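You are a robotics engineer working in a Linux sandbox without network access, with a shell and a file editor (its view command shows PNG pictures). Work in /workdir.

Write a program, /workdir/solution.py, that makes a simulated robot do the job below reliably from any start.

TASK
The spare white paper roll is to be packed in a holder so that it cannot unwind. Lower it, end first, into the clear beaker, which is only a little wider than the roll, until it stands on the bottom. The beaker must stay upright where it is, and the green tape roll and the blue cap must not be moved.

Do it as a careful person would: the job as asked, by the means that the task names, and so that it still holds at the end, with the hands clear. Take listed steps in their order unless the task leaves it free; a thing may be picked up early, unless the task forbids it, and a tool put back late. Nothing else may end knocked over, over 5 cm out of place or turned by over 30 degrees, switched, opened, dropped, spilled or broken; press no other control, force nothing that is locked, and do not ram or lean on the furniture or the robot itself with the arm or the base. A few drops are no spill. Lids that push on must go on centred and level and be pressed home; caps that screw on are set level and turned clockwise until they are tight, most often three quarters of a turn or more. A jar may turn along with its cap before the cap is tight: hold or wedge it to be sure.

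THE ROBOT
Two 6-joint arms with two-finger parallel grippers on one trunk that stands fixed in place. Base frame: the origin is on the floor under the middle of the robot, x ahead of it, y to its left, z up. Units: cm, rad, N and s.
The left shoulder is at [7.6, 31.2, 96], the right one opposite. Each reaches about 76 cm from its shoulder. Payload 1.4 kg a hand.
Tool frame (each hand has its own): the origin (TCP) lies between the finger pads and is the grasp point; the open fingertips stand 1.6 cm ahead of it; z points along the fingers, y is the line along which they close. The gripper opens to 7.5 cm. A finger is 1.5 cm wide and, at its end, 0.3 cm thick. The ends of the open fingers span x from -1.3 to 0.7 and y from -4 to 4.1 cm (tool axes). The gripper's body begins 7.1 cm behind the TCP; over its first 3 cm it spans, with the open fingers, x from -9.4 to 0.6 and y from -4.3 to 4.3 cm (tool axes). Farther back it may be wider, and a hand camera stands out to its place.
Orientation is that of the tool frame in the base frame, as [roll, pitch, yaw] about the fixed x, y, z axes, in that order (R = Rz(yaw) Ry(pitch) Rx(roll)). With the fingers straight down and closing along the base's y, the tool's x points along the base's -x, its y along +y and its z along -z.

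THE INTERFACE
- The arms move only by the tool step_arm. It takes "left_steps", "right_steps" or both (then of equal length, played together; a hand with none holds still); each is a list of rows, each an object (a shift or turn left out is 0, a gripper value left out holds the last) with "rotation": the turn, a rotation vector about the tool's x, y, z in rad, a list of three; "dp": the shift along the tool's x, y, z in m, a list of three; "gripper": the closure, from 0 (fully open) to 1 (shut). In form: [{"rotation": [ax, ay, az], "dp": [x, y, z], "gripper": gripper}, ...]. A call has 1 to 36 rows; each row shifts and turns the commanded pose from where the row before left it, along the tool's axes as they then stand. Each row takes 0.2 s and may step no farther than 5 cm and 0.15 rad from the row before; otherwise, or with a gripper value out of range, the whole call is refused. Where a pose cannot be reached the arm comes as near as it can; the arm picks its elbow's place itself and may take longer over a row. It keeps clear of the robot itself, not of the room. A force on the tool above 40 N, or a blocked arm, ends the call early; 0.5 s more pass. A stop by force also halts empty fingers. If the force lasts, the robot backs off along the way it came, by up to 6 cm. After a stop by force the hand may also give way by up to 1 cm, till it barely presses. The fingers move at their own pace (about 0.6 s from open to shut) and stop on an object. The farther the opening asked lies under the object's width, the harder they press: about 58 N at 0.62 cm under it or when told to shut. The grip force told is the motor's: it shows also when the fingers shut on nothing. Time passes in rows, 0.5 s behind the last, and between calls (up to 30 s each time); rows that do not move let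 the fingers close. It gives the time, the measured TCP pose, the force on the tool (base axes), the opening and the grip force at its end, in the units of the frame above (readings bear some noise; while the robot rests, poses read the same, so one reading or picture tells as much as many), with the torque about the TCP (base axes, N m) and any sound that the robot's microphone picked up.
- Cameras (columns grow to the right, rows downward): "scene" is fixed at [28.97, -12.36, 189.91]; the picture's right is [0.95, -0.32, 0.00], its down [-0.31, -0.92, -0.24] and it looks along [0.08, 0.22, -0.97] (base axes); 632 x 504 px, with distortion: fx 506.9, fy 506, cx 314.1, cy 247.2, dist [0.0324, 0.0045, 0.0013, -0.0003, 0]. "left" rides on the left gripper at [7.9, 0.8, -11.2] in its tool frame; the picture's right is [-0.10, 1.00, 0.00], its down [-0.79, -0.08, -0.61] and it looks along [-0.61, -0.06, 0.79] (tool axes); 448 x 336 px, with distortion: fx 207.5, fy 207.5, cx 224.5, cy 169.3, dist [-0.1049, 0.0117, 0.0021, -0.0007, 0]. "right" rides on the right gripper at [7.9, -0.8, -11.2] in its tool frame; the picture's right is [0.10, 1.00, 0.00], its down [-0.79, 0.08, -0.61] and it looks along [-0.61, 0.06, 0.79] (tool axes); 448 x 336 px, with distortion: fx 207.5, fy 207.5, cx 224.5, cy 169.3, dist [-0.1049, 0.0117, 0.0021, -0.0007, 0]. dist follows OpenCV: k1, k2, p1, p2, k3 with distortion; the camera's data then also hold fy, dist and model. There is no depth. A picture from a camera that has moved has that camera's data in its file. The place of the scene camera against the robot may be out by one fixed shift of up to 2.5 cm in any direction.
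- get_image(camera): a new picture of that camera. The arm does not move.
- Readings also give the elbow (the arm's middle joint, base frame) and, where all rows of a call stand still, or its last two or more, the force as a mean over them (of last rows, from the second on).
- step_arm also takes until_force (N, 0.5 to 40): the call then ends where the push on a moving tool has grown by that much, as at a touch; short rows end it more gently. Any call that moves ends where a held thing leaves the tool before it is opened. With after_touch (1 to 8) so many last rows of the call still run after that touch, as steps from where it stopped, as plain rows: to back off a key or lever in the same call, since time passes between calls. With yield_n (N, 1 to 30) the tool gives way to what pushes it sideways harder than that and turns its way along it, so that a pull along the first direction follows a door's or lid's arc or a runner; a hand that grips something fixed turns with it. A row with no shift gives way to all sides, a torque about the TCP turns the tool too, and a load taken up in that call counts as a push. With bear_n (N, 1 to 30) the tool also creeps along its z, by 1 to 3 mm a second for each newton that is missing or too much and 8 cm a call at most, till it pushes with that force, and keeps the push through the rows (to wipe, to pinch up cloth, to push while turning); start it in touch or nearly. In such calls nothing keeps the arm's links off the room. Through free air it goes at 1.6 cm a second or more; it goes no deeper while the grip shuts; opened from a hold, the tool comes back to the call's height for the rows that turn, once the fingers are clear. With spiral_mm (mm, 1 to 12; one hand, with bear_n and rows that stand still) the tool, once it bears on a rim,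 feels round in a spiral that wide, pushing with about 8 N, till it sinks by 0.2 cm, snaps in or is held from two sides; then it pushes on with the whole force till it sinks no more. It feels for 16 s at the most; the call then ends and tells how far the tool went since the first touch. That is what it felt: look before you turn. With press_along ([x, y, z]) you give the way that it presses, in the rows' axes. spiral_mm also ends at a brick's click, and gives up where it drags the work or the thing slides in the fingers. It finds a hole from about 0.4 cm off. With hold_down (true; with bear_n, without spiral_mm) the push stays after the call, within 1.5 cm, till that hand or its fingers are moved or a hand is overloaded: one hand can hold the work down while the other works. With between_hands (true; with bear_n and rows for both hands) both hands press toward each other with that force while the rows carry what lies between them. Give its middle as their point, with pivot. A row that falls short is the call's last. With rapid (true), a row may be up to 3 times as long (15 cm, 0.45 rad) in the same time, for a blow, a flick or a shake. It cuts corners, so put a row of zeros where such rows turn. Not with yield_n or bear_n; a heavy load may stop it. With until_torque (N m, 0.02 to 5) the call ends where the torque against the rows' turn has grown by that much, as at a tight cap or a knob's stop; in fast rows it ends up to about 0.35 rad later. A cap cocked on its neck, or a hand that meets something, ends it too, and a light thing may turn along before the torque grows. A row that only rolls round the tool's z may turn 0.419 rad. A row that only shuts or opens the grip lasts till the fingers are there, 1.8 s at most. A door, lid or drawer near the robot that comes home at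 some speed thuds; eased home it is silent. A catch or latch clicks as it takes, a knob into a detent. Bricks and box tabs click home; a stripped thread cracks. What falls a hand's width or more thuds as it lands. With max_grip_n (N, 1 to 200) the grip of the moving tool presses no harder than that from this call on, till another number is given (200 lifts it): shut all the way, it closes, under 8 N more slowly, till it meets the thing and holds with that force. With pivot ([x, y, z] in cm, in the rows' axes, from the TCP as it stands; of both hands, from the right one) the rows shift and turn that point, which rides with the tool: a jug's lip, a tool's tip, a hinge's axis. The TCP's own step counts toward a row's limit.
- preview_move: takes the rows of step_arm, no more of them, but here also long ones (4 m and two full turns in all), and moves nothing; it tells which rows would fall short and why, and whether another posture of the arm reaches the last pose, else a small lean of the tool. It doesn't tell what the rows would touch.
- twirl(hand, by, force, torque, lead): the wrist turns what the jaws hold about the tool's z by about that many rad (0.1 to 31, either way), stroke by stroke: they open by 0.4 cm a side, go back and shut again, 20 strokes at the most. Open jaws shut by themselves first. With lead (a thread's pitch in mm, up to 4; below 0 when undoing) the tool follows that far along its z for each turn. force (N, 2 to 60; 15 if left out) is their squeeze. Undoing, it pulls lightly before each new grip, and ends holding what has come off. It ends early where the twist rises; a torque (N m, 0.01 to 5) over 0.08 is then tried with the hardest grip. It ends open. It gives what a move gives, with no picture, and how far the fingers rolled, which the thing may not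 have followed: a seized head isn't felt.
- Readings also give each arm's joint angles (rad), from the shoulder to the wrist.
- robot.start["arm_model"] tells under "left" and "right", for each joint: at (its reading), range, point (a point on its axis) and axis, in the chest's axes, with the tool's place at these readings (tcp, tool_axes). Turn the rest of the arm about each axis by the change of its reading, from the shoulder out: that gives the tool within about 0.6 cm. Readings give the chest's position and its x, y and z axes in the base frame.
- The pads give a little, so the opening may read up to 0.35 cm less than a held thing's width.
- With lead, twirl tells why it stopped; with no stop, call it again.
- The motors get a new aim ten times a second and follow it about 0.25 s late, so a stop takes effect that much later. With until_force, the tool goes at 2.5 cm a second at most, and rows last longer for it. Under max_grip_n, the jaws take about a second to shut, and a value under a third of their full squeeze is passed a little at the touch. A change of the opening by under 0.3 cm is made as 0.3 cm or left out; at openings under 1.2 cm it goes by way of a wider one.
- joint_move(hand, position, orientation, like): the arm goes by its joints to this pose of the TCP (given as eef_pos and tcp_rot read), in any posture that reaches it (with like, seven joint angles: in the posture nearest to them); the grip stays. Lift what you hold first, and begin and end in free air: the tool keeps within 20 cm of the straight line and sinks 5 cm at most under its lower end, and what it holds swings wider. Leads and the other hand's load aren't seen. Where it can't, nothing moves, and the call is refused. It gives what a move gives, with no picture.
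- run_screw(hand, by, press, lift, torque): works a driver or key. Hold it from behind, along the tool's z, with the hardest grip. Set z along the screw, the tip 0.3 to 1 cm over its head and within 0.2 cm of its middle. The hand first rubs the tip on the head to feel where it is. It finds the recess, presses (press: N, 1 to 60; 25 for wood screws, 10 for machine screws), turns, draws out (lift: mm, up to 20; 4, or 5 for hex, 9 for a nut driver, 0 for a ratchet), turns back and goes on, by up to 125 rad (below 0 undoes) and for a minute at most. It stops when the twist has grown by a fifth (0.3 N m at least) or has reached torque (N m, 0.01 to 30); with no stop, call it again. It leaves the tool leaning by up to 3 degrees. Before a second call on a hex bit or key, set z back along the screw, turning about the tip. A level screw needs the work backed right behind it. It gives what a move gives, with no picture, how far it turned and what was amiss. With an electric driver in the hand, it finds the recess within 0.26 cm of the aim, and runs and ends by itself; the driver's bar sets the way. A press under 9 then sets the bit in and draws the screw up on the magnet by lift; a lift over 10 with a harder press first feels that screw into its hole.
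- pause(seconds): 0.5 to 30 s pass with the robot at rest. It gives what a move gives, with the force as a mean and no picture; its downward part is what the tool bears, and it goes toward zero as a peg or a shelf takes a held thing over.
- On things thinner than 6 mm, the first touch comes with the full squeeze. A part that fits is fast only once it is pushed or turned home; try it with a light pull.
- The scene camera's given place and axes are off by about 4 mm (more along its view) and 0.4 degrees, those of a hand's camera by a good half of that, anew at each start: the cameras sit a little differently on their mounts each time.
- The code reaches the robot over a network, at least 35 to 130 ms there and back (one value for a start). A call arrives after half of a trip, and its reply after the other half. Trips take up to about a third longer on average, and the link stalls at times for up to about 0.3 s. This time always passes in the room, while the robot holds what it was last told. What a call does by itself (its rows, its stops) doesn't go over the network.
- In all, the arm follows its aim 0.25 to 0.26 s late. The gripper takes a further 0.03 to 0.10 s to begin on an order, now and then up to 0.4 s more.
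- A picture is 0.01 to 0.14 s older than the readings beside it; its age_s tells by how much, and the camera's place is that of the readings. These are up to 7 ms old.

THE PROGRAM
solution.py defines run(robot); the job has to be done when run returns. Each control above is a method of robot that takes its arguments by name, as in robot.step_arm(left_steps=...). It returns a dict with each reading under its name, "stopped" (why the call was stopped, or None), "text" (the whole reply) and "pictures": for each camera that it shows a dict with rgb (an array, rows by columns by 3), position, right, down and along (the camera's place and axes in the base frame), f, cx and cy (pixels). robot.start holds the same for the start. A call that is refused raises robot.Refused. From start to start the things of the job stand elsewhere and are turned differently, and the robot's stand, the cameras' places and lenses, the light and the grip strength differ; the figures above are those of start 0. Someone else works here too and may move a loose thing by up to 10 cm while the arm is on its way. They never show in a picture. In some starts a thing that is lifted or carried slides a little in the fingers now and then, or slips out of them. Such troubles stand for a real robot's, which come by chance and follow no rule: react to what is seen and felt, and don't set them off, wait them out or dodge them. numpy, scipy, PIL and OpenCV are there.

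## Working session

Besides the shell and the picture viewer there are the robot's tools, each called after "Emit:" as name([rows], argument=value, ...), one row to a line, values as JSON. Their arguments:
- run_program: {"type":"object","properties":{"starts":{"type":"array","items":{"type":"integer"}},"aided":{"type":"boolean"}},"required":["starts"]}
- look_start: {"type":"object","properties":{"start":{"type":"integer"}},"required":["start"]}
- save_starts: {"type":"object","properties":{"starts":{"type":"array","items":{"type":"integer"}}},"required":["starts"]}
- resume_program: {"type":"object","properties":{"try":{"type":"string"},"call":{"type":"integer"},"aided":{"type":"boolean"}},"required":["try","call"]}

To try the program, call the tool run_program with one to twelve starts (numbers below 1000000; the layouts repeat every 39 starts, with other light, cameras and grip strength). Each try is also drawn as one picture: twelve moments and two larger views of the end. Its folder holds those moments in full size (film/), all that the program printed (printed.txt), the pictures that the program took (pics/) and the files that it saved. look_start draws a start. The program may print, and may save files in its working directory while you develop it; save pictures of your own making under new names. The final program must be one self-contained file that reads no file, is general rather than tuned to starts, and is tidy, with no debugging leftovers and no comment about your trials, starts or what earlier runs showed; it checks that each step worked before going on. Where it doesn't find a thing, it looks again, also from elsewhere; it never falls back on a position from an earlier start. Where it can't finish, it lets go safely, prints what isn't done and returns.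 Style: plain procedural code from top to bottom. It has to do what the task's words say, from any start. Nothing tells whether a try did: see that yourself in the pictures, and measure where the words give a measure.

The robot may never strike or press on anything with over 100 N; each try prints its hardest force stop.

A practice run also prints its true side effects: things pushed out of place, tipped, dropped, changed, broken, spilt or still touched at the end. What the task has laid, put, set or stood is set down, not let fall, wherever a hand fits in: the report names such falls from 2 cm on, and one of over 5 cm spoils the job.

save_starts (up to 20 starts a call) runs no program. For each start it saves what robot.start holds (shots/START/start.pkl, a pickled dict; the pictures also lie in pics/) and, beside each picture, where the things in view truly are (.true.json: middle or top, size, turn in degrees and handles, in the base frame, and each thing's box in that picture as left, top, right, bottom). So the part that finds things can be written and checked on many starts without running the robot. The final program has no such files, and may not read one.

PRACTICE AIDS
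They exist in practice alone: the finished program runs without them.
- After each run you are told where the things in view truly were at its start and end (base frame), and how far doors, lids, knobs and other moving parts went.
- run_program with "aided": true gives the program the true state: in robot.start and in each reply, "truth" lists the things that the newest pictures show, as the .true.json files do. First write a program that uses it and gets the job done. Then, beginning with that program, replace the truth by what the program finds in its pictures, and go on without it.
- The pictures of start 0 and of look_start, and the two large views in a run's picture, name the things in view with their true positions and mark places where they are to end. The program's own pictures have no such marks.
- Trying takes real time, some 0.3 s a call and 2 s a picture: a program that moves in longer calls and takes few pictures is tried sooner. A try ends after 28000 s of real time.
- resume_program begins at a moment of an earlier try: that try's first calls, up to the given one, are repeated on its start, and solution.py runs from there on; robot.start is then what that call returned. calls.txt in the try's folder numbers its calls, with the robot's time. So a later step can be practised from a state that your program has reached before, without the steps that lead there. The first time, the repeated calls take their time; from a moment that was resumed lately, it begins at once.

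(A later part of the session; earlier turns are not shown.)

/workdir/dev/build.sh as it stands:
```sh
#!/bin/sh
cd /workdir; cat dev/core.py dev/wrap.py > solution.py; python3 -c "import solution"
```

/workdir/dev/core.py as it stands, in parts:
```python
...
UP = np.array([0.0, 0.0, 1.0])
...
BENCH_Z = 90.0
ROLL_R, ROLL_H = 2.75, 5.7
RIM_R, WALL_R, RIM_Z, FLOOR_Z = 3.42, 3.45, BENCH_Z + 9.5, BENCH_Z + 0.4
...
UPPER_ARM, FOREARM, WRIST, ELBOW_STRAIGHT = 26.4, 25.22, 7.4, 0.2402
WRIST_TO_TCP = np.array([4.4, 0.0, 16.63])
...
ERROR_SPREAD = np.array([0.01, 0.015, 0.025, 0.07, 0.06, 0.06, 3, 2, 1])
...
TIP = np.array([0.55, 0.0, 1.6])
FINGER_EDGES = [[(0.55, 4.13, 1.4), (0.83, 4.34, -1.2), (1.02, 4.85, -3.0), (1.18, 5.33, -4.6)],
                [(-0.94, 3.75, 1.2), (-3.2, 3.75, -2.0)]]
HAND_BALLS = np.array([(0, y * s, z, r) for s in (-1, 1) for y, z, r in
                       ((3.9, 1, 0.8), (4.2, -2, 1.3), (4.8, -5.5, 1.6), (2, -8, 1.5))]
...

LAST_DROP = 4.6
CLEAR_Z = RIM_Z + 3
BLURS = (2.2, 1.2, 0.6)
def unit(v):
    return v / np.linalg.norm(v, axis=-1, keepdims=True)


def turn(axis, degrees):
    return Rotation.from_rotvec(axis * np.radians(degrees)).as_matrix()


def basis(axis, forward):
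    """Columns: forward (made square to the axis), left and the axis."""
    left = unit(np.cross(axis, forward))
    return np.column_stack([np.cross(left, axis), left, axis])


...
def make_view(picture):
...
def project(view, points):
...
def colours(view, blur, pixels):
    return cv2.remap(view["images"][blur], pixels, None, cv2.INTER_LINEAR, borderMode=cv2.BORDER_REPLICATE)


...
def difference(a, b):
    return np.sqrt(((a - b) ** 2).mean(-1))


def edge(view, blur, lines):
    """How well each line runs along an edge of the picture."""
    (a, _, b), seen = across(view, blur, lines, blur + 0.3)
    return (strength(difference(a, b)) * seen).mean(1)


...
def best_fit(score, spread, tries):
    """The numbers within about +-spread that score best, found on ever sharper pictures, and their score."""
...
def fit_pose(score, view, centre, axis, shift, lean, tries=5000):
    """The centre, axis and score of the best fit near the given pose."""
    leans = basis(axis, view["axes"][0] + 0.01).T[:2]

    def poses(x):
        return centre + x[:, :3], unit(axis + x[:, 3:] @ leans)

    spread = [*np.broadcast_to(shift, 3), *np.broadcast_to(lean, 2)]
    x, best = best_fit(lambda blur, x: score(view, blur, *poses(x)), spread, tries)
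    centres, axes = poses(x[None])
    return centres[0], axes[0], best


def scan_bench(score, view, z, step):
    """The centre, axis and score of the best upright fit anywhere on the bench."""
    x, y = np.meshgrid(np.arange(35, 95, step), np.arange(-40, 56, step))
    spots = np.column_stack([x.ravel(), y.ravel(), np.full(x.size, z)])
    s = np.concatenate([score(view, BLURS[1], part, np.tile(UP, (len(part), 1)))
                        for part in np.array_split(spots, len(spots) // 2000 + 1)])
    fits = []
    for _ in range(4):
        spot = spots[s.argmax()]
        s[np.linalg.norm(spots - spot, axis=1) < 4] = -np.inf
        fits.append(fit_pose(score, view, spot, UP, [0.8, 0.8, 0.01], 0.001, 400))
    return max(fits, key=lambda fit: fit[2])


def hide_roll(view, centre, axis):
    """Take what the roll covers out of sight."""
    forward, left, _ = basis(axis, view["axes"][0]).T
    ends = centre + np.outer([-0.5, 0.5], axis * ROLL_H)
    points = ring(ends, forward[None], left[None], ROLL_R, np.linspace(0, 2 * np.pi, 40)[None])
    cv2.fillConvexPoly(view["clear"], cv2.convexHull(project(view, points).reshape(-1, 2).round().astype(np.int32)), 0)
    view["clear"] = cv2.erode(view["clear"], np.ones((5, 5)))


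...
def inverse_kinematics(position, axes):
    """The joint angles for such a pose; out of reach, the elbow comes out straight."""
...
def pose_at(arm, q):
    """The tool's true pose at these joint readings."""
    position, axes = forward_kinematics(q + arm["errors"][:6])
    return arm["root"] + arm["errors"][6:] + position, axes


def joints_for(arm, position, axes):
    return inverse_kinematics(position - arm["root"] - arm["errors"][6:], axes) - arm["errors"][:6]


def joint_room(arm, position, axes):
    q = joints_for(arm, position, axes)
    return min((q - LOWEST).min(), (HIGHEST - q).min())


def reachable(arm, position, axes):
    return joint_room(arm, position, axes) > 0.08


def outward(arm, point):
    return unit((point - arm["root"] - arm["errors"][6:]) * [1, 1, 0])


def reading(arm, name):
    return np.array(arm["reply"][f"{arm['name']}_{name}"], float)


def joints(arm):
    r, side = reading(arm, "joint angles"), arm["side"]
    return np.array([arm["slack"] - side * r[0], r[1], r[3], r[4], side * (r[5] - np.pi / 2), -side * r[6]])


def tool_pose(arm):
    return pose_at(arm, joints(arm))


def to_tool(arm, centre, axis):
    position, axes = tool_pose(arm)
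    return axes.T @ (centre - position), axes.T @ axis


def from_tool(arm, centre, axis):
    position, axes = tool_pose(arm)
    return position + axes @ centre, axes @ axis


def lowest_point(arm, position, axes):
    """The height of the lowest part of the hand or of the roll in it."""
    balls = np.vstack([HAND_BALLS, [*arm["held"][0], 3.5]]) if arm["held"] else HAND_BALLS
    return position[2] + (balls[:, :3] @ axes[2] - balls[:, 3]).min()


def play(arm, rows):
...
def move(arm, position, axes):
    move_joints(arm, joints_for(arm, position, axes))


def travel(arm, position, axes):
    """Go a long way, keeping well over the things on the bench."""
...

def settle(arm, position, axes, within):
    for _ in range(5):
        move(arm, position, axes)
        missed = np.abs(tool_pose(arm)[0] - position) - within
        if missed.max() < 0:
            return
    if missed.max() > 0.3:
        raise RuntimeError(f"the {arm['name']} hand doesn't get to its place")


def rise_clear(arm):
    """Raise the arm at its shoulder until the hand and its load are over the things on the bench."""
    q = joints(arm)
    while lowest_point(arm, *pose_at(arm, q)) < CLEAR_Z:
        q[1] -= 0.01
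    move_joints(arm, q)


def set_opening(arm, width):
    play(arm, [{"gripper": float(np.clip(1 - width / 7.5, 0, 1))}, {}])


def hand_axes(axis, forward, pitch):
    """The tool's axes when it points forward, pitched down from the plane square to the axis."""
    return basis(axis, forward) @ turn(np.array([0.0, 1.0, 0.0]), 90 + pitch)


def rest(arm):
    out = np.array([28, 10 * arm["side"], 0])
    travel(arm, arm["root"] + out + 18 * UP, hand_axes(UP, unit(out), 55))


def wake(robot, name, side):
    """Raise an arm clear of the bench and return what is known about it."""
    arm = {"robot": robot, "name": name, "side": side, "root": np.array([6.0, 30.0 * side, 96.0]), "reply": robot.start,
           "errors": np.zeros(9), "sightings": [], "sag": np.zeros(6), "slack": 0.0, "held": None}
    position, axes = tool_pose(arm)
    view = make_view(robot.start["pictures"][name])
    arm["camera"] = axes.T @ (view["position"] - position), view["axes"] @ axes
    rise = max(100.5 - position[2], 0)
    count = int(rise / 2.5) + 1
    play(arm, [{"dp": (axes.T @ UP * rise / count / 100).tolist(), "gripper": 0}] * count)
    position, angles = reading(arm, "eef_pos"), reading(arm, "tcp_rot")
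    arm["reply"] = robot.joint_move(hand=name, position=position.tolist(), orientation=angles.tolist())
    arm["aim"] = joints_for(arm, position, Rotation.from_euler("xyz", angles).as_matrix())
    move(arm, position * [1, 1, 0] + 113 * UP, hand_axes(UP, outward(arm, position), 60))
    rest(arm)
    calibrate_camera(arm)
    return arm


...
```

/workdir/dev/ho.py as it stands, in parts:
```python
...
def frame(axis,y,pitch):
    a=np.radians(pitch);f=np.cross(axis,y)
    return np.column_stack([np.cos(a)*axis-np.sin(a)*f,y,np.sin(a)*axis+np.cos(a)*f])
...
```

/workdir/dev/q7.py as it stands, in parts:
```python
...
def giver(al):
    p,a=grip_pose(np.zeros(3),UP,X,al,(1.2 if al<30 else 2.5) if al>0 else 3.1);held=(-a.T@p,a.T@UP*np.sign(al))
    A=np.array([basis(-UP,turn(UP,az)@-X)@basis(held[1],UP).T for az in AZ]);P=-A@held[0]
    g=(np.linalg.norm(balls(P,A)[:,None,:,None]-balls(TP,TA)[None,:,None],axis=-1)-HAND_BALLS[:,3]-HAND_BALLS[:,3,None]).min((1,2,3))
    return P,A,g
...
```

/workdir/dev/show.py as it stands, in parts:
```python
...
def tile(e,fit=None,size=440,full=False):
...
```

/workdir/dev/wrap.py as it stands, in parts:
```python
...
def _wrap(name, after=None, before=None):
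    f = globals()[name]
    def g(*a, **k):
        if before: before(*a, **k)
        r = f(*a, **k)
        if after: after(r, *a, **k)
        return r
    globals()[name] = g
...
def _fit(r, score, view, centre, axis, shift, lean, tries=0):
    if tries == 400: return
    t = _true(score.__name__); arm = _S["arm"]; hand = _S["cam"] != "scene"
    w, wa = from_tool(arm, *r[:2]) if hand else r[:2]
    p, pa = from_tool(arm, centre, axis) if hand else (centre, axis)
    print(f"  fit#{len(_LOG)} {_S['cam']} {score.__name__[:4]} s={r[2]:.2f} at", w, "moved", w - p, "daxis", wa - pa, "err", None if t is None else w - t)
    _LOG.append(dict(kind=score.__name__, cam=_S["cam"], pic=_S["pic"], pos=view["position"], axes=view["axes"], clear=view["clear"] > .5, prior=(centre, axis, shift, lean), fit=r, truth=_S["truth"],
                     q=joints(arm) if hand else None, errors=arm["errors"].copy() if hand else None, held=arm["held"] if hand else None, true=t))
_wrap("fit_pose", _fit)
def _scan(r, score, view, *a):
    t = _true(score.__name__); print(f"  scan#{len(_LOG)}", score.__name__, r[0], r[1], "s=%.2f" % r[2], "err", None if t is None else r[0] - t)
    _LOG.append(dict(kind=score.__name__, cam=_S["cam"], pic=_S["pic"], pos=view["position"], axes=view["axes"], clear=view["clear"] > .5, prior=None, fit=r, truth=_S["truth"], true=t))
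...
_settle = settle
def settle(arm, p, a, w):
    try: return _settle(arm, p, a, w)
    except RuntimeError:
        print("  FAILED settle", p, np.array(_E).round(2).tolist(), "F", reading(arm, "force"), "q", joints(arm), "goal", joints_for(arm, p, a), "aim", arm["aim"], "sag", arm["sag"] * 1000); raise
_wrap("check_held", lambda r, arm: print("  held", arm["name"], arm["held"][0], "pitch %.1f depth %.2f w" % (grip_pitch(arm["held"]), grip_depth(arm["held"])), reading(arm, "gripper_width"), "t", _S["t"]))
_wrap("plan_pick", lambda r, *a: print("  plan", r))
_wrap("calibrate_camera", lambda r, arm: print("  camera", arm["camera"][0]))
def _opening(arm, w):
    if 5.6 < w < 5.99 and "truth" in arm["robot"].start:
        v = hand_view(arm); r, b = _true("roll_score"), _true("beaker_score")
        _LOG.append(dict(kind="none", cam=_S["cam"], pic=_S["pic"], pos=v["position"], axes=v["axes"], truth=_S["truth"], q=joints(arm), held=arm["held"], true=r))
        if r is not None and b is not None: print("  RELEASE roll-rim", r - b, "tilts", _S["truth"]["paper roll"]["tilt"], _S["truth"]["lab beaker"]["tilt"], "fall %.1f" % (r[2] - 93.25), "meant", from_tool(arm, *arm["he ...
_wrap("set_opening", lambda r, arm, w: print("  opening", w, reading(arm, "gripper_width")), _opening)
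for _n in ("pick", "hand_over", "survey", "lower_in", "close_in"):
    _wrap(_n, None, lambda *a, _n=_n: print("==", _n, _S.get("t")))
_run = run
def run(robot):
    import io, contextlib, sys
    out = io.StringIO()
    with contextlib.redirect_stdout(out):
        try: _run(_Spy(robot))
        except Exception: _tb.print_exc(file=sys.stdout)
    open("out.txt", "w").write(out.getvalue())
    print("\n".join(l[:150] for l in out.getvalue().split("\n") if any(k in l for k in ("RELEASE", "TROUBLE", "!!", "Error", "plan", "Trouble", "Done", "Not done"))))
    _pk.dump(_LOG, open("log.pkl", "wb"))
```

```bash
cd /workdir; cp dev/core.py dev/core_v2.py; cp dev/wrap.py dev/wrap_v2.py; python3 - <<'E'
s=open('dev/core.py').read()
def rep(a,b):
    global s
    assert s.count(a)==1,(s.count(a),a)
    s=s.replace(a,b)

rep('''LAST_DROP = 4.6
CLEAR_Z''','''# The fingers don't fit into the beaker beside the roll, so they hold it by its very end and stop just over the rim.
END_GRIP, RIM_GAP = 1.2, 0.1
CLEAR_Z''')

a=s.index('def scan_bench'); b=s.index('def hide_roll')
s=s[:a]+'''def scan_bench(kind, view, doubt):
    """The centre, axis and score of the best fit anywhere on the bench, for a camera placed with this much doubt."""
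    x, y = np.meshgrid(np.arange(35, 95, kind["step"]), np.arange(-40, 56, kind["step"]))
    spots = np.column_stack([x.ravel(), y.ravel(), np.full(x.size, kind["z"])])
    parts = np.array_split(spots, len(spots) // 2000 + 1)
    s = np.array([np.concatenate([kind["score"](view, BLURS[1], part, np.tile(axis, (len(part), 1))) for part in parts])
                  for axis in kind["axes"]])
    fits = []
    for _ in range(4):
        k, i = np.unravel_index(s.argmax(), s.shape)
        s[:, np.linalg.norm(spots - spots[i], axis=1) < 4] = -np.inf
        lean = [0.05 * doubt, 0.05 * doubt + 0.3 * (len(kind["axes"]) > 1)]
        fits.append(fit_pose(kind["score"], view, spots[i], kind["axes"][k], np.add([0.8, 0.8, 0], doubt), lean, 1000))
    return max(fits, key=lambda fit: fit[2])


def clutter(view, spots):
    """How far from plain the bench looks within 4 cm of these spots."""
    disc = [(x, y, 0) for x in np.linspace(-4, 4, 15) for y in np.linspace(-4, 4, 15) if np.hypot(x, y) <= 4]
    c = colours(view, BLURS[1], project(view, np.array(spots)[:, None] * [1, 1, 0] + (BENCH_Z + 1) * UP + disc))
    return difference(c, np.median(c, axis=1, keepdims=True)).max() / (np.median(c) + 20)


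'''+s[b:]
rep('''leans = basis(axis, view["axes"][0] + 0.01).T[:2]''','''leans = basis(axis, UP + [0.01, 0.0, 0.0]).T[:2]''')

a=s.index('def settle'); b=s.index('def rise_clear')
s=s[:a]+'''def settle(arm, position, axes, within):
    """Move, and correct until the hand is there; give up soon if something holds it off."""
    for allowed in (np.inf, 1.2, 0.8, 0.6, 0.5, 0.35):
        move(arm, position, axes)
        missed = (np.abs(tool_pose(arm)[0] - position) - within).max()
        if missed < 0:
            return
        if missed > allowed:
            raise RuntimeError(f"the {arm['name']} hand doesn't get to its place")


'''+s[b:]

a=s.index('def wake');
s=s[:a]+'''def take_aim(arm):
    """Make the arm's aim known, by sending it to where it is."""
    position, angles = reading(arm, "eef_pos"), reading(arm, "tcp_rot")
    arm["reply"] = arm["robot"].joint_move(hand=arm["name"], position=position.tolist(), orientation=angles.tolist(),
                                           like=reading(arm, "joint angles").tolist())
    arm["aim"] = inverse_kinematics(position - arm["root"], Rotation.from_euler("xyz", angles).as_matrix())
    arm["sag"] = np.zeros(6)


def wake(robot, name, side):
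    """Raise an arm clear of the bench and return what is known about it."""
    arm = {"robot": robot, "name": name, "side": side, "root": np.array([6.0, 30.0 * side, 96.0]),
           "reply": robot.start, "errors": np.zeros(9), "sightings": [], "slack": 0.0, "held": None}
    position, axes = tool_pose(arm)
    view = make_view(robot.start["pictures"][name])
    arm["camera"] = axes.T @ (view["position"] - position), view["axes"] @ axes
    rise = max(100.5 - position[2], 0)
    count = int(rise / 2.5) + 1
    play(arm, [{"dp": (axes.T @ UP * rise / count / 100).tolist(), "gripper": 0}] * count)
    take_aim(arm)
    move(arm, position * [1, 1, 0] + 113 * UP, hand_axes(UP, outward(arm, position), 60))
    rest(arm)
    calibrate_camera(arm)
    return arm


# ---------------------------------------------------------------- looking

def scene_view(robot):
    return make_view(robot.get_image(camera="scene")["pictures"]["scene"])


def hand_view(arm, picture=None):
    """A picture from the hand's camera, placed in the tool frame."""
    view = make_view(picture or arm["robot"].get_image(camera=arm["name"])["pictures"][arm["name"]])
    view["position"], view["axes"] = arm["camera"]
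    return view


def calibrate_camera(arm):
    """Find where the camera sits on its mount from the outline of the open fingers."""
    views = [hand_view(arm, arm["robot"].start["pictures"][arm["name"]]), hand_view(arm)]
    lines = np.array([[np.interp(np.linspace(0, len(corners) - 1, 25), range(len(corners)), k)
                       for k in np.transpose(corners)] for corners in FINGER_EDGES]).transpose(0, 2, 1)
    lines = np.concatenate([lines, lines * [1, -1, 1]])

    def score(blur, x):
        return np.mean([edge(view, blur, line - x[:, None]) for view in views for line in lines], 0)

    arm["camera"] = arm["camera"][0] + best_fit(score, [0.7, 0.7, 0.7], 1000)[0], arm["camera"][1]


def calibrate_arm(arm):
    """Find the arm's errors and the things' places that agree best with all that its camera has seen."""
    things = list({thing["name"]: thing for thing, *_ in arm["sightings"]}.values())
    spread = np.concatenate([ERROR_SPREAD, np.repeat([thing["doubt"] for thing in things], 2)])

    def misfit(x):
        arm["errors"], parts = x[:9], [x / spread]
        for thing, shift in zip(things, x[9:].reshape(-1, 2)):
            thing["centre"] = thing["found"] + [*shift, 0]
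        for thing, q, centre, axis in arm["sightings"]:
            position, axes = pose_at(arm, q)
            off, ray = axes.T @ (thing["centre"] - position) - centre, centre - arm["camera"][0]
            distance, along = np.linalg.norm(ray), off @ unit(ray)
            parts += [np.arcsinh(part) for part in ((off - along * unit(ray)) / (0.06 + 0.003 * distance),
                                                    [along / (0.0006 * distance ** 2)], (axes @ axis)[:2] / 0.02)]
        return np.concatenate(parts)

    misfit(least_squares(misfit, np.concatenate([arm["errors"], np.zeros(2 * len(things))]), x_scale="jac").x)


def grips_roll(arm):
    return 4.8 < reading(arm, "gripper_width") < 5.8


def check_held(arm):
    """Measure how the roll lies in the fingers; return the view, with the roll hidden."""
    if not grips_roll(arm):
        raise RuntimeError("the roll isn't in the fingers")
    view = hand_view(arm)
    centre, axis, score = fit_pose(roll_score, view, arm["held"][0] * [1, 0, 1], unit(arm["held"][1] * [1, 0, 1]),
                                   [1.2, 0.1, 1.2], [0.2, 0.015])
    if score < 0.4:
        raise RuntimeError("the roll can't be seen in the fingers")
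    arm["held"] = centre, axis
    hide_roll(view, centre, axis)
    return view


def sight(arm, thing, shift, least):
    """Look for a thing near its place, and say whether it is there. One that stands calibrates the arm."""
    view = check_held(arm) if arm["held"] else hand_view(arm)
    expected = to_tool(arm, thing["centre"], thing["axis"])
    lean = 0.03 * shift + (0 if thing["stands"] else 0.06)
    centre, axis, score = fit_pose(thing["score"], view, *expected, shift, lean, int(4000 * (1 + shift)))
    if score < least or np.abs(centre - expected[0]).max() > 1.27 * shift:
        return False
    if thing["stands"]:
        arm["sightings"].append((thing, joints(arm), centre, axis))
        calibrate_arm(arm)
    else:
        thing["centre"], axis = from_tool(arm, centre, axis)
        thing["axis"] = unit(2 * thing["axis"] + axis)
    return True


def viewing_pose(arm, target, spin, nearest=20):
    """The nearest pose, with the wrist turned by spin, whose camera sees the target from well above."""
    place, camera_axes = arm["camera"]
    ray = unit(np.array([-0.5 * np.sign(spin), -0.4, 1])) @ camera_axes
    for distance in range(nearest, 60, 2):
        for pitch in range(55, 0, -5):
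            position = target
            for _ in range(4):
                axes = hand_axes(UP, outward(arm, position), pitch) @ turn(UP, spin)
                position = target - axes @ (place + distance * ray)
            if (joint_room(arm, position, axes) > 0.25 and lowest_point(arm, position, axes) > CLEAR_Z + 1
                    and 0.45 < -axes[2] @ ray < 0.8):
                return position, axes
    raise RuntimeError("there is no place to look from")


def survey(arm, thing):
    """Look at a thing from one side after another until it has been seen twice."""
    seen = 0
    for spin in (70, -70, 40, -40):
        travel(arm, *viewing_pose(arm, thing["centre"], spin))
        seen += sight(arm, thing, 2.5 if seen else 5, thing["plain_to_hand"])
        if seen == 2:
            return
    raise RuntimeError(f"the {thing['name']} isn't where it was expected")


def overview(arm, spin):
    """A picture of the whole bench from a hand's camera, placed in the base frame."""
    travel(arm, *viewing_pose(arm, np.array([62.0, 8.0 + 12 * arm["side"], BENCH_Z]), spin, 36))
    view = hand_view(arm)
    position, axes = tool_pose(arm)
    view["position"], view["axes"] = position + axes @ view["position"], view["axes"] @ axes.T
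    rest(arm)
    return view


def locate(arms, kinds):
    """Find a thing on the bench: with the scene camera, failing that with each hand's camera from two sides."""
    for arm, spin in [(None, 0)] * 2 + [(arm, spin) for spin in (80, -80) for arm in arms]:
        view = overview(arm, spin) if arm else scene_view(arms[0]["robot"])
        for kind in kinds:
            centre, axis, score = scan_bench(kind, view, 2 if arm else 0.01)
            if score > kind["plain"]:
                centre[2] = kind["z"]
                return {**kind, "found": centre, "centre": centre, "doubt": 3 if arm else kind["doubt"],
                        "axis": UP if kind["stands"] else unit(axis * [1, 1, 0])}
    raise RuntimeError(f"the {kinds[0]['name']} can't be found")


BEAKER = {"name": "beaker", "score": beaker_score, "z": RIM_Z, "axes": [UP], "stands": True,
          "step": 0.4, "plain": 1.03, "plain_to_hand": 1.2, "doubt": 0.5}
STANDING_ROLL = {"name": "roll", "score": roll_score, "z": BENCH_Z + ROLL_H / 2, "axes": [UP], "stands": True,
                 "step": 0.7, "plain": 2.2, "plain_to_hand": 1.8, "doubt": 3}
LYING_ROLL = {**STANDING_ROLL, "z": BENCH_Z + ROLL_R, "axes": [turn(UP, yaw)[0] for yaw in range(0, 180, 20)],
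              "stands": False, "plain": 1.9, "plain_to_hand": 1.4}


# ---------------------------------------------------------------- planning
# A grip is a pitch, the fingertips' depth past the roll's end, and how far they go past its axis.

def grip_pose(centre, axis, forward, grip):
    """The tool's pose for a grip on the end of the roll that the axis points to."""
    pitch, depth, past = grip
    axes = hand_axes(axis, forward, pitch)
    return centre + (ROLL_H / 2 - depth) * axis + past * basis(axis, forward)[:, 0] - axes @ TIP, axes


def grip_depth(held):
    return ROLL_H / 2 - (TIP - held[0]) @ held[1]


def grip_pitch(held):
    return np.degrees(np.arctan2(-held[1][2], -held[1][0]))


def planned_hold(grip):
    """The roll's centre and axis in the tool frame with this grip."""
    position, axes = grip_pose(np.zeros(3), UP, np.array([1.0, 0.0, 0.0]), grip)
    return -axes.T @ position, axes.T @ UP


def lowering_pose(arm, held, rim, gap):
    """The tool's pose with the fingers this far over the rim and the roll as true as the reach allows; or None."""
    forward = outward(arm, rim)
    options = [(tilt, back) for tilt in range(-3, 15) for back in (0, 0.15, 0.3)]
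    for tilt, back in sorted(options, key=lambda option: abs(option[0]) + 25 * option[1]):
        axis = turn(np.cross(UP, forward), -tilt) @ UP
        axes = basis(axis, forward) @ basis(held[1], UP).T
        foot = axes @ held[0] - ROLL_H / 2 * axis
        height = gap - (FINGER_UNDERSIDE @ axes[2]).min()
        ahead = max(-height - foot[2], 0) * np.tan(np.radians(tilt)) - back
        position = rim + ahead * forward - foot * [1, 1, 0] + height * UP
        if abs(ahead) < 0.31 and reachable(arm, position, axes) and lowest_point(arm, position, axes) > BENCH_Z:
            return position, axes
    return None


def can_lower(arm, held, rim):
    """Whether the arm gets the roll, held like this, over the beaker and well down into it."""
    return (grip_depth(held) < END_GRIP + 0.35 and grip_pitch(held) < 60
            and all(lowering_pose(arm, held, rim, gap) for gap in (6, 1.5)))


def lowering_grips(arm, rim):
    """The grips with which the arm can lower the roll into the beaker, steepest first."""
    grips = []
    for pitch in range(42, 2, -2):
        held = planned_hold((pitch, END_GRIP, 0.2))
        axes = basis(UP, outward(arm, rim)) @ basis(held[1], UP).T
        spare = min(pitch / 12 - 0.6, 1.2)
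        if reachable(arm, rim + spare * outward(arm, rim) + ROLL_H / 2 * UP - axes @ held[0], axes):
            grips.append((pitch, END_GRIP, 0.2))
    flat = [(2, END_GRIP - 0.15, past) for past in (0.2, 0, -0.3)]
    grips += [grip for grip in flat if lowering_pose(arm, planned_hold(grip), rim + 0.3 * outward(arm, rim), RIM_GAP)]
    return grips or [grip for grip in flat[-1:] if can_lower(arm, planned_hold(grip), rim)]


def room_from_beaker(position, axes, rim):
    points = position + HAND_BALLS[:, :3] @ axes.T - rim
    beside, above = np.hypot(points[:, 0], points[:, 1]) - RIM_R - 0.4, points[:, 2]
    return (np.hypot(np.maximum(beside, 0), np.maximum(above, 0)) - HAND_BALLS[:, 3]).min()


def plan_pick(arm, roll, rim, view):
    """The roll's end, the direction and the grip to pick it up with, if possible one that serves for lowering too."""
    if roll["stands"]:
        grips = [grip for grip in lowering_grips(arm, rim) if grip[0] > 36] + CARRYING_GRIPS
        ways = [(UP, turn(UP, heading) @ outward(arm, roll["centre"])) for heading in (0, -15, 15, -30, 30, -50, 50)]
    else:
        grips = [(pitch, 3.1, 1.2) for pitch in (-25, -35, -45)]
        ways = [(end, turn(end, lean) @ -UP) for lean in (0, -15, 15) for end in (roll["axis"], -roll["axis"])]
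    for room in (2.5, 1.0):
        for grip in grips:
            for axis, forward in ways:
                position, axes = grip_pose(roll["centre"], axis, forward, grip)
                path = [position + shift for shift in (0.8 * outward(arm, position), 2 * UP, -6 * axes[:, 2])]
                camera = position + axes @ arm["camera"][0]
                if (all(reachable(arm, point, axes) and room_from_beaker(point, axes, rim) > room for point in path)
                        and (camera[2] > BENCH_Z + 5.7 or clutter(view, [camera]) < 0.2)):
                    return axis, forward, grip
    return None


# ---------------------------------------------------------------- the steps

def close_in(arm, roll, forward, grip):
    """Bring the open fingers round the roll by sight and grip it."""
    for back in (6, 3, 0, 0, 0, 0):
        position, axes = grip_pose(roll["centre"], roll["axis"], forward, grip)
        settle(arm, position - back * axes[:, 2], axes, 0.1 + 0.07 * back)
        if not sight(arm, roll, 0.7 + 0.15 * back, 0.5 + 0.08 * back):
            raise RuntimeError("the roll isn't where it was expected")
        off = grip_pose(roll["centre"], roll["axis"], forward, grip)[0] - tool_pose(arm)[0]
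        if np.linalg.norm(off) < 0.25 and abs(off @ roll["axis"]) < 0.15:
            break
    set_opening(arm, 6)
    set_opening(arm, 0)
    arm["held"] = to_tool(arm, roll["centre"], roll["axis"] * np.sign(grip[0]))
    check_held(arm)


def pick(arm, roll, axis, forward, grip):
    roll["axis"] = axis
    position, axes = grip_pose(roll["centre"], axis, forward, grip)
    travel(arm, position + 6 * UP - 6 * axes[:, 2], axes)
    close_in(arm, roll, forward, grip)
    rise_clear(arm)
    check_held(arm)


def hand_over(giver, taker, grip):
    """Pass the roll in the air: one hand holds it level from above and the other takes its free end."""
    mirror = np.array([1, giver["side"], 1])
    axis, forward = mirror * unit(np.array([0.12, -0.97, 0.22])), mirror * [0.94, 0.19, 0.29]
    axes = basis(-axis, turn(axis, 105 * giver["side"]) @ -forward) @ basis(giver["held"][1], UP).T
    travel(giver, mirror * [49, 25, 114] - axes @ giver["held"][0], axes)
    check_held(giver)
    centre, gripped_end = from_tool(giver, *giver["held"])
    roll = {**LYING_ROLL, "centre": centre, "axis": -gripped_end}
    position, axes = grip_pose(centre, roll["axis"], forward, grip)
    standoff = position + 5 * axis - 9 * axes[:, 2], axes
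    travel(taker, *standoff)
    try:
        if not sight(taker, roll, 3.5, 0.6):
            raise RuntimeError("the roll can't be seen in the other hand")
        close_in(taker, roll, forward, grip)
    except RuntimeError:
        let_go(taker, 8)
        rest(taker)
        raise
    let_go(giver, 9)
    rest(giver)
    check_held(taker)


def let_go(arm, distance):
    """Open the fingers and draw them back."""
    set_opening(arm, 7.5)
    arm["held"] = None
    position, axes = tool_pose(arm)
    for share in (0.4, 1):
        move(arm, position - share * distance * axes[:, 2], axes)


def lower_in(arm, beaker):
    """Lower the roll into the beaker until the fingers are at the rim, and let it go."""

    def pose(gap):
        found = lowering_pose(arm, arm["held"], beaker["centre"], gap)
        if found is None:
            raise RuntimeError("the beaker is out of reach")
        return found

    position, axes = pose(6)
    travel(arm, position + 1.5 * UP - 7 * outward(arm, position), axes)
    check_held(arm)
    entry = ROLL_H - grip_depth(arm["held"])
    settle(arm, *pose(entry + 1.4), 0.5)
    if not sight(arm, beaker, 0.9, 0.55):
        raise RuntimeError("the beaker isn't where it was expected")
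    entry = ROLL_H - grip_depth(arm["held"])
    last = next((gap for gap in np.arange(RIM_GAP, 1.5, 0.2) if lowering_pose(arm, arm["held"], beaker["centre"], gap)), 1.5)
    for gap in (entry + 0.7, entry + 0.1, *np.linspace(entry - 0.6, last + 0.5, 5)):
        settle(arm, *pose(gap), [0.15, 0.15, 0.45])
    settle(arm, *pose(last), 0.15)
    set_opening(arm, 6.2)
    set_opening(arm, 4.2)
    if grips_roll(arm):
        raise RuntimeError("the roll doesn't slide down")
    arm["held"] = None
    rise_clear(arm)
    set_opening(arm, 7.5)


def check_packed(arm, beaker):
    """Make sure that the roll stands on the bottom of the upright beaker."""
    sunk = RIM_Z - FLOOR_Z - ROLL_H / 2
    for spin in (70, -70, 40):
        travel(arm, *viewing_pose(arm, beaker["centre"], spin))
        view = hand_view(arm)
        rim, axis, rim_fit = fit_pose(beaker_score, view, *to_tool(arm, beaker["centre"], UP), 1.5, 0.05)
        centre, _, roll_fit = fit_pose(roll_score, view, rim - sunk * axis, axis, 1.5, 0.1)
        if rim_fit > 0.9 and roll_fit > 1.2 and abs((rim - centre) @ axis - sunk) < 1:
            return
    raise RuntimeError("the roll can't be seen on the bottom of the beaker")


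def put_down(arm):
    """Set the roll down on the barest piece of the bench that the arm reaches."""
    view, (centre, axis), options = scene_view(arm["robot"]), arm["held"], []
    pitch = 55 if grip_pitch(arm["held"]) > 90 else max(grip_pitch(arm["held"]), 28)
    for spot in (np.array([x, y, BENCH_Z]) for x in range(52, 72, 2) for y in range(-12, 32, 2)):
        forward = outward(arm, spot)
        axes = hand_axes(UP, forward, pitch)
        upright = abs(axes[2] @ axis)
        position = spot + (ROLL_H / 2 * upright + ROLL_R * np.sqrt(1 - upright ** 2)) * UP - axes @ centre
        if reachable(arm, position + 4 * UP, axes):
            options.append((clutter(view, [spot - back * forward for back in (-3, 3, 9, 14)]), position, axes))
    _, position, axes = min(options, key=lambda option: option[0])
    travel(arm, position + 10 * UP - 4 * outward(arm, position), axes)
    for height in (4, 1, 0, 0):
        move(arm, position + height * UP, axes)
    let_go(arm, 6)


def withdraw(arms):
    """Take both hands clear of the bench; one that still has the roll keeps it."""
    for arm in arms:
        play(arm, [{}])
        if not (arm["held"] and grips_roll(arm)):
            arm["held"] = None
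            set_opening(arm, 7.5)
        rise_clear(arm)
        take_aim(arm)
        rest(arm)


def fetch_roll(arms, beaker):
    """Pick the roll up from the bench, unless it is in the beaker; return the arms, the one used first."""
    roll = locate(arms, [STANDING_ROLL, LYING_ROLL])
    arms = sorted(arms, key=lambda arm: np.linalg.norm(roll["centre"] - arm["root"]))
    if np.linalg.norm((roll["centre"] - beaker["centre"])[:2]) < 3:
        survey(arms[0], beaker)
        return arms
    view = scene_view(arms[0]["robot"])
    for arm, other in (arms, arms[::-1]):
        survey(arm, beaker)
        survey(arm, roll)
        plan = plan_pick(arm, roll, beaker["centre"], view)
        if plan is None:
            rest(arm)
            continue
        if not can_lower(arm, planned_hold(plan[2]), beaker["centre"]):
            rest(arm)
            survey(other, beaker)
            rest(other)
        pick(arm, roll, *plan)
        return arm, other
    raise RuntimeError("the roll can't be reached")


def pack_roll(arms):
    """One go at the whole job, from wherever the roll now is."""
    for arm in arms:
        arm["errors"], arm["sightings"] = np.zeros(9), []
    beaker = locate(arms, [BEAKER])
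    if any(arm["held"] for arm in arms):
        arm, other = arms if arms[0]["held"] else arms[::-1]
        survey(arm, beaker)
    else:
        arm, other = fetch_roll(arms, beaker)
    for _ in range(3):
        if not arm["held"] or can_lower(arm, arm["held"], beaker["centre"]):
            break
        if not other["sightings"]:
            rest(arm)
            survey(other, beaker)
            rest(other)
        grips = lowering_grips(other, beaker["centre"])
        if not grips and not lowering_grips(arm, beaker["centre"]):
            raise RuntimeError("the beaker is out of reach")
        hand_over(arm, other, (grips or [(40, 2.2, 0.4)])[0])
        arm, other = other, arm
    if arm["held"]:
        lower_in(arm, beaker)
    check_packed(arm, beaker)
    rest(arm)


def run(robot):
    arms = [wake(robot, "left", 1), wake(robot, "right", -1)]
    for _ in range(8):
        try:
            pack_roll(arms)
            print("Done: the roll stands on the bottom of the beaker.")
            return
        except (RuntimeError, robot.Refused) as trouble:
            print(f"Trouble: {trouble}.")
            withdraw(arms)
    for arm in arms:
        if arm["held"]:
            put_down(arm)
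    withdraw(arms)
    print("Not done: the roll doesn't stand in the beaker.")
'''
rep('''HAND_BALLS = np''','''FINGER_UNDERSIDE = np.array([TIP, (0.8, 0.0, -0.8)])
HAND_BALLS = np''')
rep('''CLEAR_Z = RIM_Z''','''CARRYING_GRIPS = [(50, 2.5, 0.2), (45, 2.5, 0.2), (41, 2.2, 0.2), (37, 1.7, 0.2), (32, 1.7, 0.2), (26, 1.5, 0.2)]
CLEAR_Z = RIM_Z''')
open('dev/core.py','w').write(s)
E
cat > dev/q8.py <<'E'
import sys;sys.path.insert(0,'dev')
from core import *
import core
np.set_printoptions(precision=2,suppress=True,linewidth=200)
def mk(side):return {"root":np.array([6,30*side,96.]),"errors":np.zeros(9),"held":None,"side":side}
G,T=mk(1),mk(-1)
def body(arm,q):
    p,a=pose_at(arm,q);B=np.column_stack([p+HAND_BALLS[:,:3]@a.T,HAND_BALLS[:,3]])
    o=np.array([np.cos(q[0]),np.sin(q[0]),0]);el=arm['root']+o*(2+UPPER_ARM*np.sin(q[1]))+UP*UPPER_ARM*np.cos(q[1]);f=q[1]+q[2]-ELBOW_STRAIGHT
    w=el+FOREARM*(o*np.sin(f)+UP*np.cos(f));w2=p-a@WRIST_TO_TCP
    return np.vstack([B]+[[*(el+(w-el)*t),4.5] for t in(0,.33,.66,1)]+[[*w2,4.5]])
def gap(A,B):return (np.linalg.norm(A[:,None,:3]-B[:,:3],axis=-1)-A[:,3,None]-B[:,3]).min()
def restq(arm):
    out=np.array([28,10*arm['side'],0]);return joints_for(arm,arm['root']+out+18*UP,hand_axes(UP,unit(out),55))
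axis,forward=unit(np.array([.12,-.97,.22])),np.array([.94,.19,.29]);c=np.array([49,25,114.]);R=np.array([[*c,3.6]])
for gg in((50,2.5,.2),(37,1.7,.2),(10,1.2,.2),(-25,3.1,1.2),(-45,3.1,1.2)):
    h=planned_hold(gg);h=(h[0],h[1]*np.sign(gg[0]));ax=basis(-axis,turn(axis,105)@-forward)@basis(h[1],UP).T;gp=c-ax@h[0];gq=joints_for(G,gp,ax);gq2=joints_for(G,gp-9*ax[:,2],ax)
    for tg in((2,1.05,-.3),(20,1.2,.2),(42,1.2,.2)):
        p,a=grip_pose(c,axis,forward,tg);sq=joints_for(T,p+5*axis-9*a[:,2],a);tq=joints_for(T,p,a);ts=np.linspace(0,1,30)
        go=min(gap(body(T,restq(T)+(sq-restq(T))*t),np.vstack([body(G,gq),R])) for t in ts)
        bk=min(gap(body(G,gq2+(restq(G)-gq2)*t),np.vstack([body(T,tq),R])) for t in ts)
        T['held']=planned_hold(tg);on=[]
        for rim in([58,-3,99.5],[70,-14,99.5],[62,19,99.5],[78,-4,99.5]):
            lp=lowering_pose(T,T['held'],np.array(rim),6)
            if lp:
                lq=joints_for(T,lp[0]+1.5*UP-7*outward(T,lp[0]),lp[1]);on.append(round(min(gap(body(T,tq+(lq-tq)*t),body(G,restq(G))) for t in ts),1))
        T['held']=None
        print(gg,tg,'room G %.2f back %.2f T %.2f off %.2f'%(joint_room(G,gp,ax),joint_room(G,gp-9*ax[:,2],ax),joint_room(T,p,a),joint_room(T,p+5*axis-9*a[:,2],a)),'gaps at %.1f go %.1f back %.1f'%(gap(body(G,gq),body(T,tq)),go,bk),np.array(on))
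print(gq,tq,sq,restq(G))
for d in np.arange(50,81,1.):print(d,lowering_grips(T,np.array([6+d,-30,99.5]))[:1],end='; ')
E
python3 dev/q8.py
```

```text
(50, 2.5, 0.2) (2, 1.05, -0.3) room G 0.36 back -0.28 T 0.60 off 0.28 gaps at 2.6 go 7.3 back 3.5 [6.9 6.9 6.9 6.9]
(50, 2.5, 0.2) (20, 1.2, 0.2) room G 0.36 back -0.28 T 0.84 off 0.60 gaps at 3.4 go 9.5 back 3.8 [10.5 10.5 10.5 10.5]
(50, 2.5, 0.2) (42, 1.2, 0.2) room G 0.36 back -0.28 T 0.84 off 0.83 gaps at 4.3 go 11.1 back 3.8 [15.1 15.1]
(37, 1.7, 0.2) (2, 1.05, -0.3) room G 0.47 back -0.08 T 0.60 off 0.28 gaps at 3.3 go 7.3 back 4.7 [6.9 6.9 6.9 6.9]
(37, 1.7, 0.2) (20, 1.2, 0.2) room G 0.47 back -0.08 T 0.84 off 0.60 gaps at 4.1 go 9.5 back 4.8 [10.5 10.5 10.5 10.5]
(37, 1.7, 0.2) (42, 1.2, 0.2) room G 0.47 back -0.08 T 0.84 off 0.83 gaps at 4.8 go 11.1 back 4.8 [15.1 15.1]
(10, 1.2, 0.2) (2, 1.05, -0.3) room G 0.37 back -0.02 T 0.60 off 0.28 gaps at 2.9 go 7.3 back 4.8 [6.9 6.9 6.9 6.9]
(10, 1.2, 0.2) (20, 1.2, 0.2) room G 0.37 back -0.02 T 0.84 off 0.60 gaps at 4.1 go 9.5 back 5.7 [10.5 10.5 10.5 10.5]
(10, 1.2, 0.2) (42, 1.2, 0.2) room G 0.37 back -0.02 T 0.84 off 0.83 gaps at 4.0 go 11.1 back 5.7 [15.1 15.1]
(-25, 3.1, 1.2) (2, 1.05, -0.3) room G 0.44 back 0.04 T 0.60 off 0.28 gaps at 1.6 go 7.3 back 4.4 [6.9 6.9 6.9 6.9]
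(-25, 3.1, 1.2) (20, 1.2, 0.2) room G 0.44 back 0.04 T 0.84 off 0.60 gaps at 2.3 go 9.5 back 5.1 [10.5 10.5 10.5 10.5]
(-25, 3.1, 1.2) (42, 1.2, 0.2) room G 0.44 back 0.04 T 0.84 off 0.83 gaps at 2.9 go 11.1 back 5.1 [15.1 15.1]
(-45, 3.1, 1.2) (2, 1.05, -0.3) room G 0.53 back -0.11 T 0.60 off 0.28 gaps at 1.8 go 7.3 back 4.2 [6.9 6.9 6.9 6.9]
(-45, 3.1, 1.2) (20, 1.2, 0.2) room G 0.53 back -0.11 T 0.84 off 0.60 gaps at 2.6 go 9.5 back 5.3 [10.5 10.5 10.5 10.5]
(-45, 3.1, 1.2) (42, 1.2, 0.2) room G 0.53 back -0.11 T 0.84 off 0.83 gaps at 3.6 go 11.1 back 5.3 [15.1 15.1]
[ 0.18  0.14  1.35  1.   -1.    1.44] [ 0.79  0.67  1.24 -0.4   0.11  1.21] [ 0.67  0.21  1.88 -0.59  0.23  1.22] [ 0.34 -0.13  1.35  1.31 -0.   -0.  ]
50.0 [(42, 1.2, 0.2)]; 51.0 [(42, 1.2, 0.2)]; 52.0 [(42, 1.2, 0.2)]; 53.0 [(42, 1.2, 0.2)]; 54.0 [(42, 1.2, 0.2)]; 55.0 [(42, 1.2, 0.2)]; 56.0 [(42, 1.2, 0.2)]; 57.0 [(42, 1.2, 0.2)]; 58.0 [(42, 1.2, 0.2)]; 59.0 [(42, 1.2, 0.2)]; 60.0 [(40, 1.2, 0.2)]; 61.0 [(38, 1.2, 0.2)]; 62.0 [(36, 1.2, 0.2)]; 63.0 [(34, 1.2, 0.2)]; 64.0 [(32, 1.2, 0.2)]; 65.0 [(30, 1.2, 0.2)]; 66.0 [(28, 1.2, 0.2)]; 67.0 [(26, 1.2, 0.2)]; 68.0 [(24, 1.2, 0.2)]; 69.0 [(20, 1.2, 0.2)]; 70.0 [(18, 1.2, 0.2)]; 71.0 [(16, 1.2, 0.2)]; 72.0 [(14, 1.2, 0.2)]; 73.0 [(12, 1.2, 0.2)]; 74.0 [(10, 1.2, 0.2)]; 75.0 [(8, 1.2, 0.2)]; 76.0 [(4, 1.2, 0.2)]; 77.0 [(2, 1.05, 0.2)]; 78.0 [(2, 1.05, 0.2)]; 79.0 [(2, 1.05, -0.3)]; 80.0 []; 
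```

```bash
cd /workdir; cat >> dev/q8.py <<'E'
print()
for c in(np.array([49,25,114.]),np.array([52,25,114.]),np.array([52,24,112.])):
  R=np.array([[*c,3.6]])
  for gg in((50,2.5,.2),(37,1.7,.2),(10,1.2,.2),(-45,3.1,1.2)):
    h=planned_hold(gg);h=(h[0],h[1]*np.sign(gg[0]));ax=basis(-axis,turn(axis,105)@-forward)@basis(h[1],UP).T;gp=c-ax@h[0]
    p,a=grip_pose(c,axis,forward,(2,1.05,-.3));tq=joints_for(T,p,a)
    print(c,gg,'T %.2f low %.1f'%(joint_room(T,p,a),lowest_point(T,p,a)),[(d,round(float(joint_room(G,gp-d*ax[:,2],ax)),2),round(float(min(gap(body(G,joints_for(G,gp-d*ax[:,2],ax)*(1-t)+restq(G)*t),np.vstack([body(T,tq),R])) for t in ts)),1)) for d in(0,4,6,8)],joints_for(G,gp-6*ax[:,2],ax))
E
python3 dev/q8.py | tail -12
```

```text
[ 49.  25. 114.] (50, 2.5, 0.2) T 0.60 low 105.6 [(0, 0.36, -2.2), (4, 0.17, 0.2), (6, -0.01, 1.6), (8, -0.19, 3.1)] [ 0.48  0.45  1.1   1.54 -1.2  -1.03]
[ 49.  25. 114.] (37, 1.7, 0.2) T 0.60 low 105.6 [(0, 0.47, -1.1), (4, 0.25, 1.3), (6, 0.13, 2.7), (8, -0.01, 4.1)] [ 0.47  0.3   1.15  1.4  -0.99 -1.25]
[ 49.  25. 114.] (10, 1.2, 0.2) T 0.60 low 105.6 [(0, 0.37, -0.2), (4, 0.21, 2.0), (6, 0.13, 3.5), (8, 0.03, 4.4)] [ 0.27  0.14  1.05  1.4  -0.44 -1.56]
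[ 49.  25. 114.] (-45, 3.1, 1.2) T 0.60 low 105.6 [(0, 0.53, -0.5), (4, 0.29, 1.2), (6, 0.14, 2.7), (8, -0.02, 3.9)] [ 0.34  0.19  1.13  1.39 -1.08  1.71]
[ 52.  25. 114.] (50, 2.5, 0.2) T 0.68 low 105.6 [(0, 0.37, -1.9), (4, 0.2, 0.6), (6, 0.03, 2.0), (8, -0.16, 3.3)] [ 0.45  0.56  0.95  1.5  -1.2  -1.12]
[ 52.  25. 114.] (37, 1.7, 0.2) T 0.68 low 105.6 [(0, 0.47, -1.0), (4, 0.26, 1.6), (6, 0.14, 3.1), (8, 0.01, 4.4)] [ 0.43  0.41  1.01  1.39 -0.98 -1.31]
[ 52.  25. 114.] (10, 1.2, 0.2) T 0.68 low 105.6 [(0, 0.35, -0.2), (4, 0.19, 2.1), (6, 0.1, 3.6), (8, 0.0, 4.4)] [ 0.25  0.27  0.88  1.43 -0.43 -1.58]
[ 52.  25. 114.] (-45, 3.1, 1.2) T 0.68 low 105.6 [(0, 0.53, -0.6), (4, 0.3, 1.2), (6, 0.16, 2.7), (8, 0.01, 4.0)] [ 0.31  0.3   1.    1.37 -1.07  1.66]
[ 52.  24. 112.] (50, 2.5, 0.2) T 0.59 low 103.6 [(0, 0.38, -1.3), (4, 0.35, 1.0), (6, 0.21, 2.4), (8, 0.03, 3.9)] [ 0.43  0.49  1.14  1.32 -1.19 -1.18]
[ 52.  24. 112.] (37, 1.7, 0.2) T 0.59 low 103.6 [(0, 0.51, -0.5), (4, 0.4, 2.0), (6, 0.29, 3.5), (8, 0.17, 5.0)] [ 0.41  0.34  1.18  1.24 -0.97 -1.35]
[ 52.  24. 112.] (10, 1.2, 0.2) T 0.59 low 103.6 [(0, 0.38, 0.0), (4, 0.31, 2.1), (6, 0.23, 3.7), (8, 0.15, 4.4)] [ 0.22  0.2   1.08  1.3  -0.41 -1.61]
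[ 52.  24. 112.] (-45, 3.1, 1.2) T 0.59 low 103.6 [(0, 0.56, -0.5), (4, 0.45, 1.2), (6, 0.32, 2.7), (8, 0.18, 4.4)] [ 0.28  0.23  1.19  1.21 -1.06  1.61]
```

```bash
cd /workdir; python3 - <<'E'
s=open('dev/core.py').read()
s=s.replace('mirror * [49, 25, 114]','mirror * [52, 24, 113]').replace('let_go(taker, 8)','let_go(taker, 9)').replace('let_go(giver, 9)','let_go(giver, 7)')
open('dev/core.py','w').write(s)
w=open('dev/wrap.py').read()
w=w.replace('if tries == 400: return','if tries == 1000: return')
w=w.replace('''def _scan(r, score, view, *a):
''','''def _scan(r, kind, view, *a):
    score = kind["score"]
''')
w=w.replace('if 5.6 < w < 5.99 and','if w == 6.2 and')
w=w.replace('_wrap("plan_pick", lambda r, *a: print("  plan", r))','_wrap("plan_pick", lambda r, *a: print("  plan", r and (r[1], r[2])))\n_wrap("sight", lambda r, arm, thing, *a: r or print("  !! not seen", thing["name"], a, "#", len(_LOG) - 1))')
w=w.replace('''for _n in ("pick", "hand_over", "survey", "lower_in", "close_in"):
    _wrap(_n, None, lambda *a, _n=_n: print("==", _n, _S.get("t")))''','''for _n in ("pick", "hand_over", "survey", "lower_in", "close_in", "check_packed", "put_down", "withdraw", "overview"):
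    _wrap(_n, None, lambda *a, _n=_n: print("==", _n, _S.get("t"), a[2] if _n == "hand_over" else ""))''')
w=w.replace('"plan", "Trouble"','"plan", "hand_over", "Trouble"')
w=w.replace('''from_tool(arm, *arm["held"])[0] - arm["sightings"][-1][0]["centre"])''','''from_tool(arm, *arm["held"])[0] - arm["sightings"][-1][0]["centre"], "depth %.2f" % grip_depth(arm["held"]))''')
open('dev/wrap.py','w').write(w)
E
sh dev/build.sh
```

```text
(no output)
```

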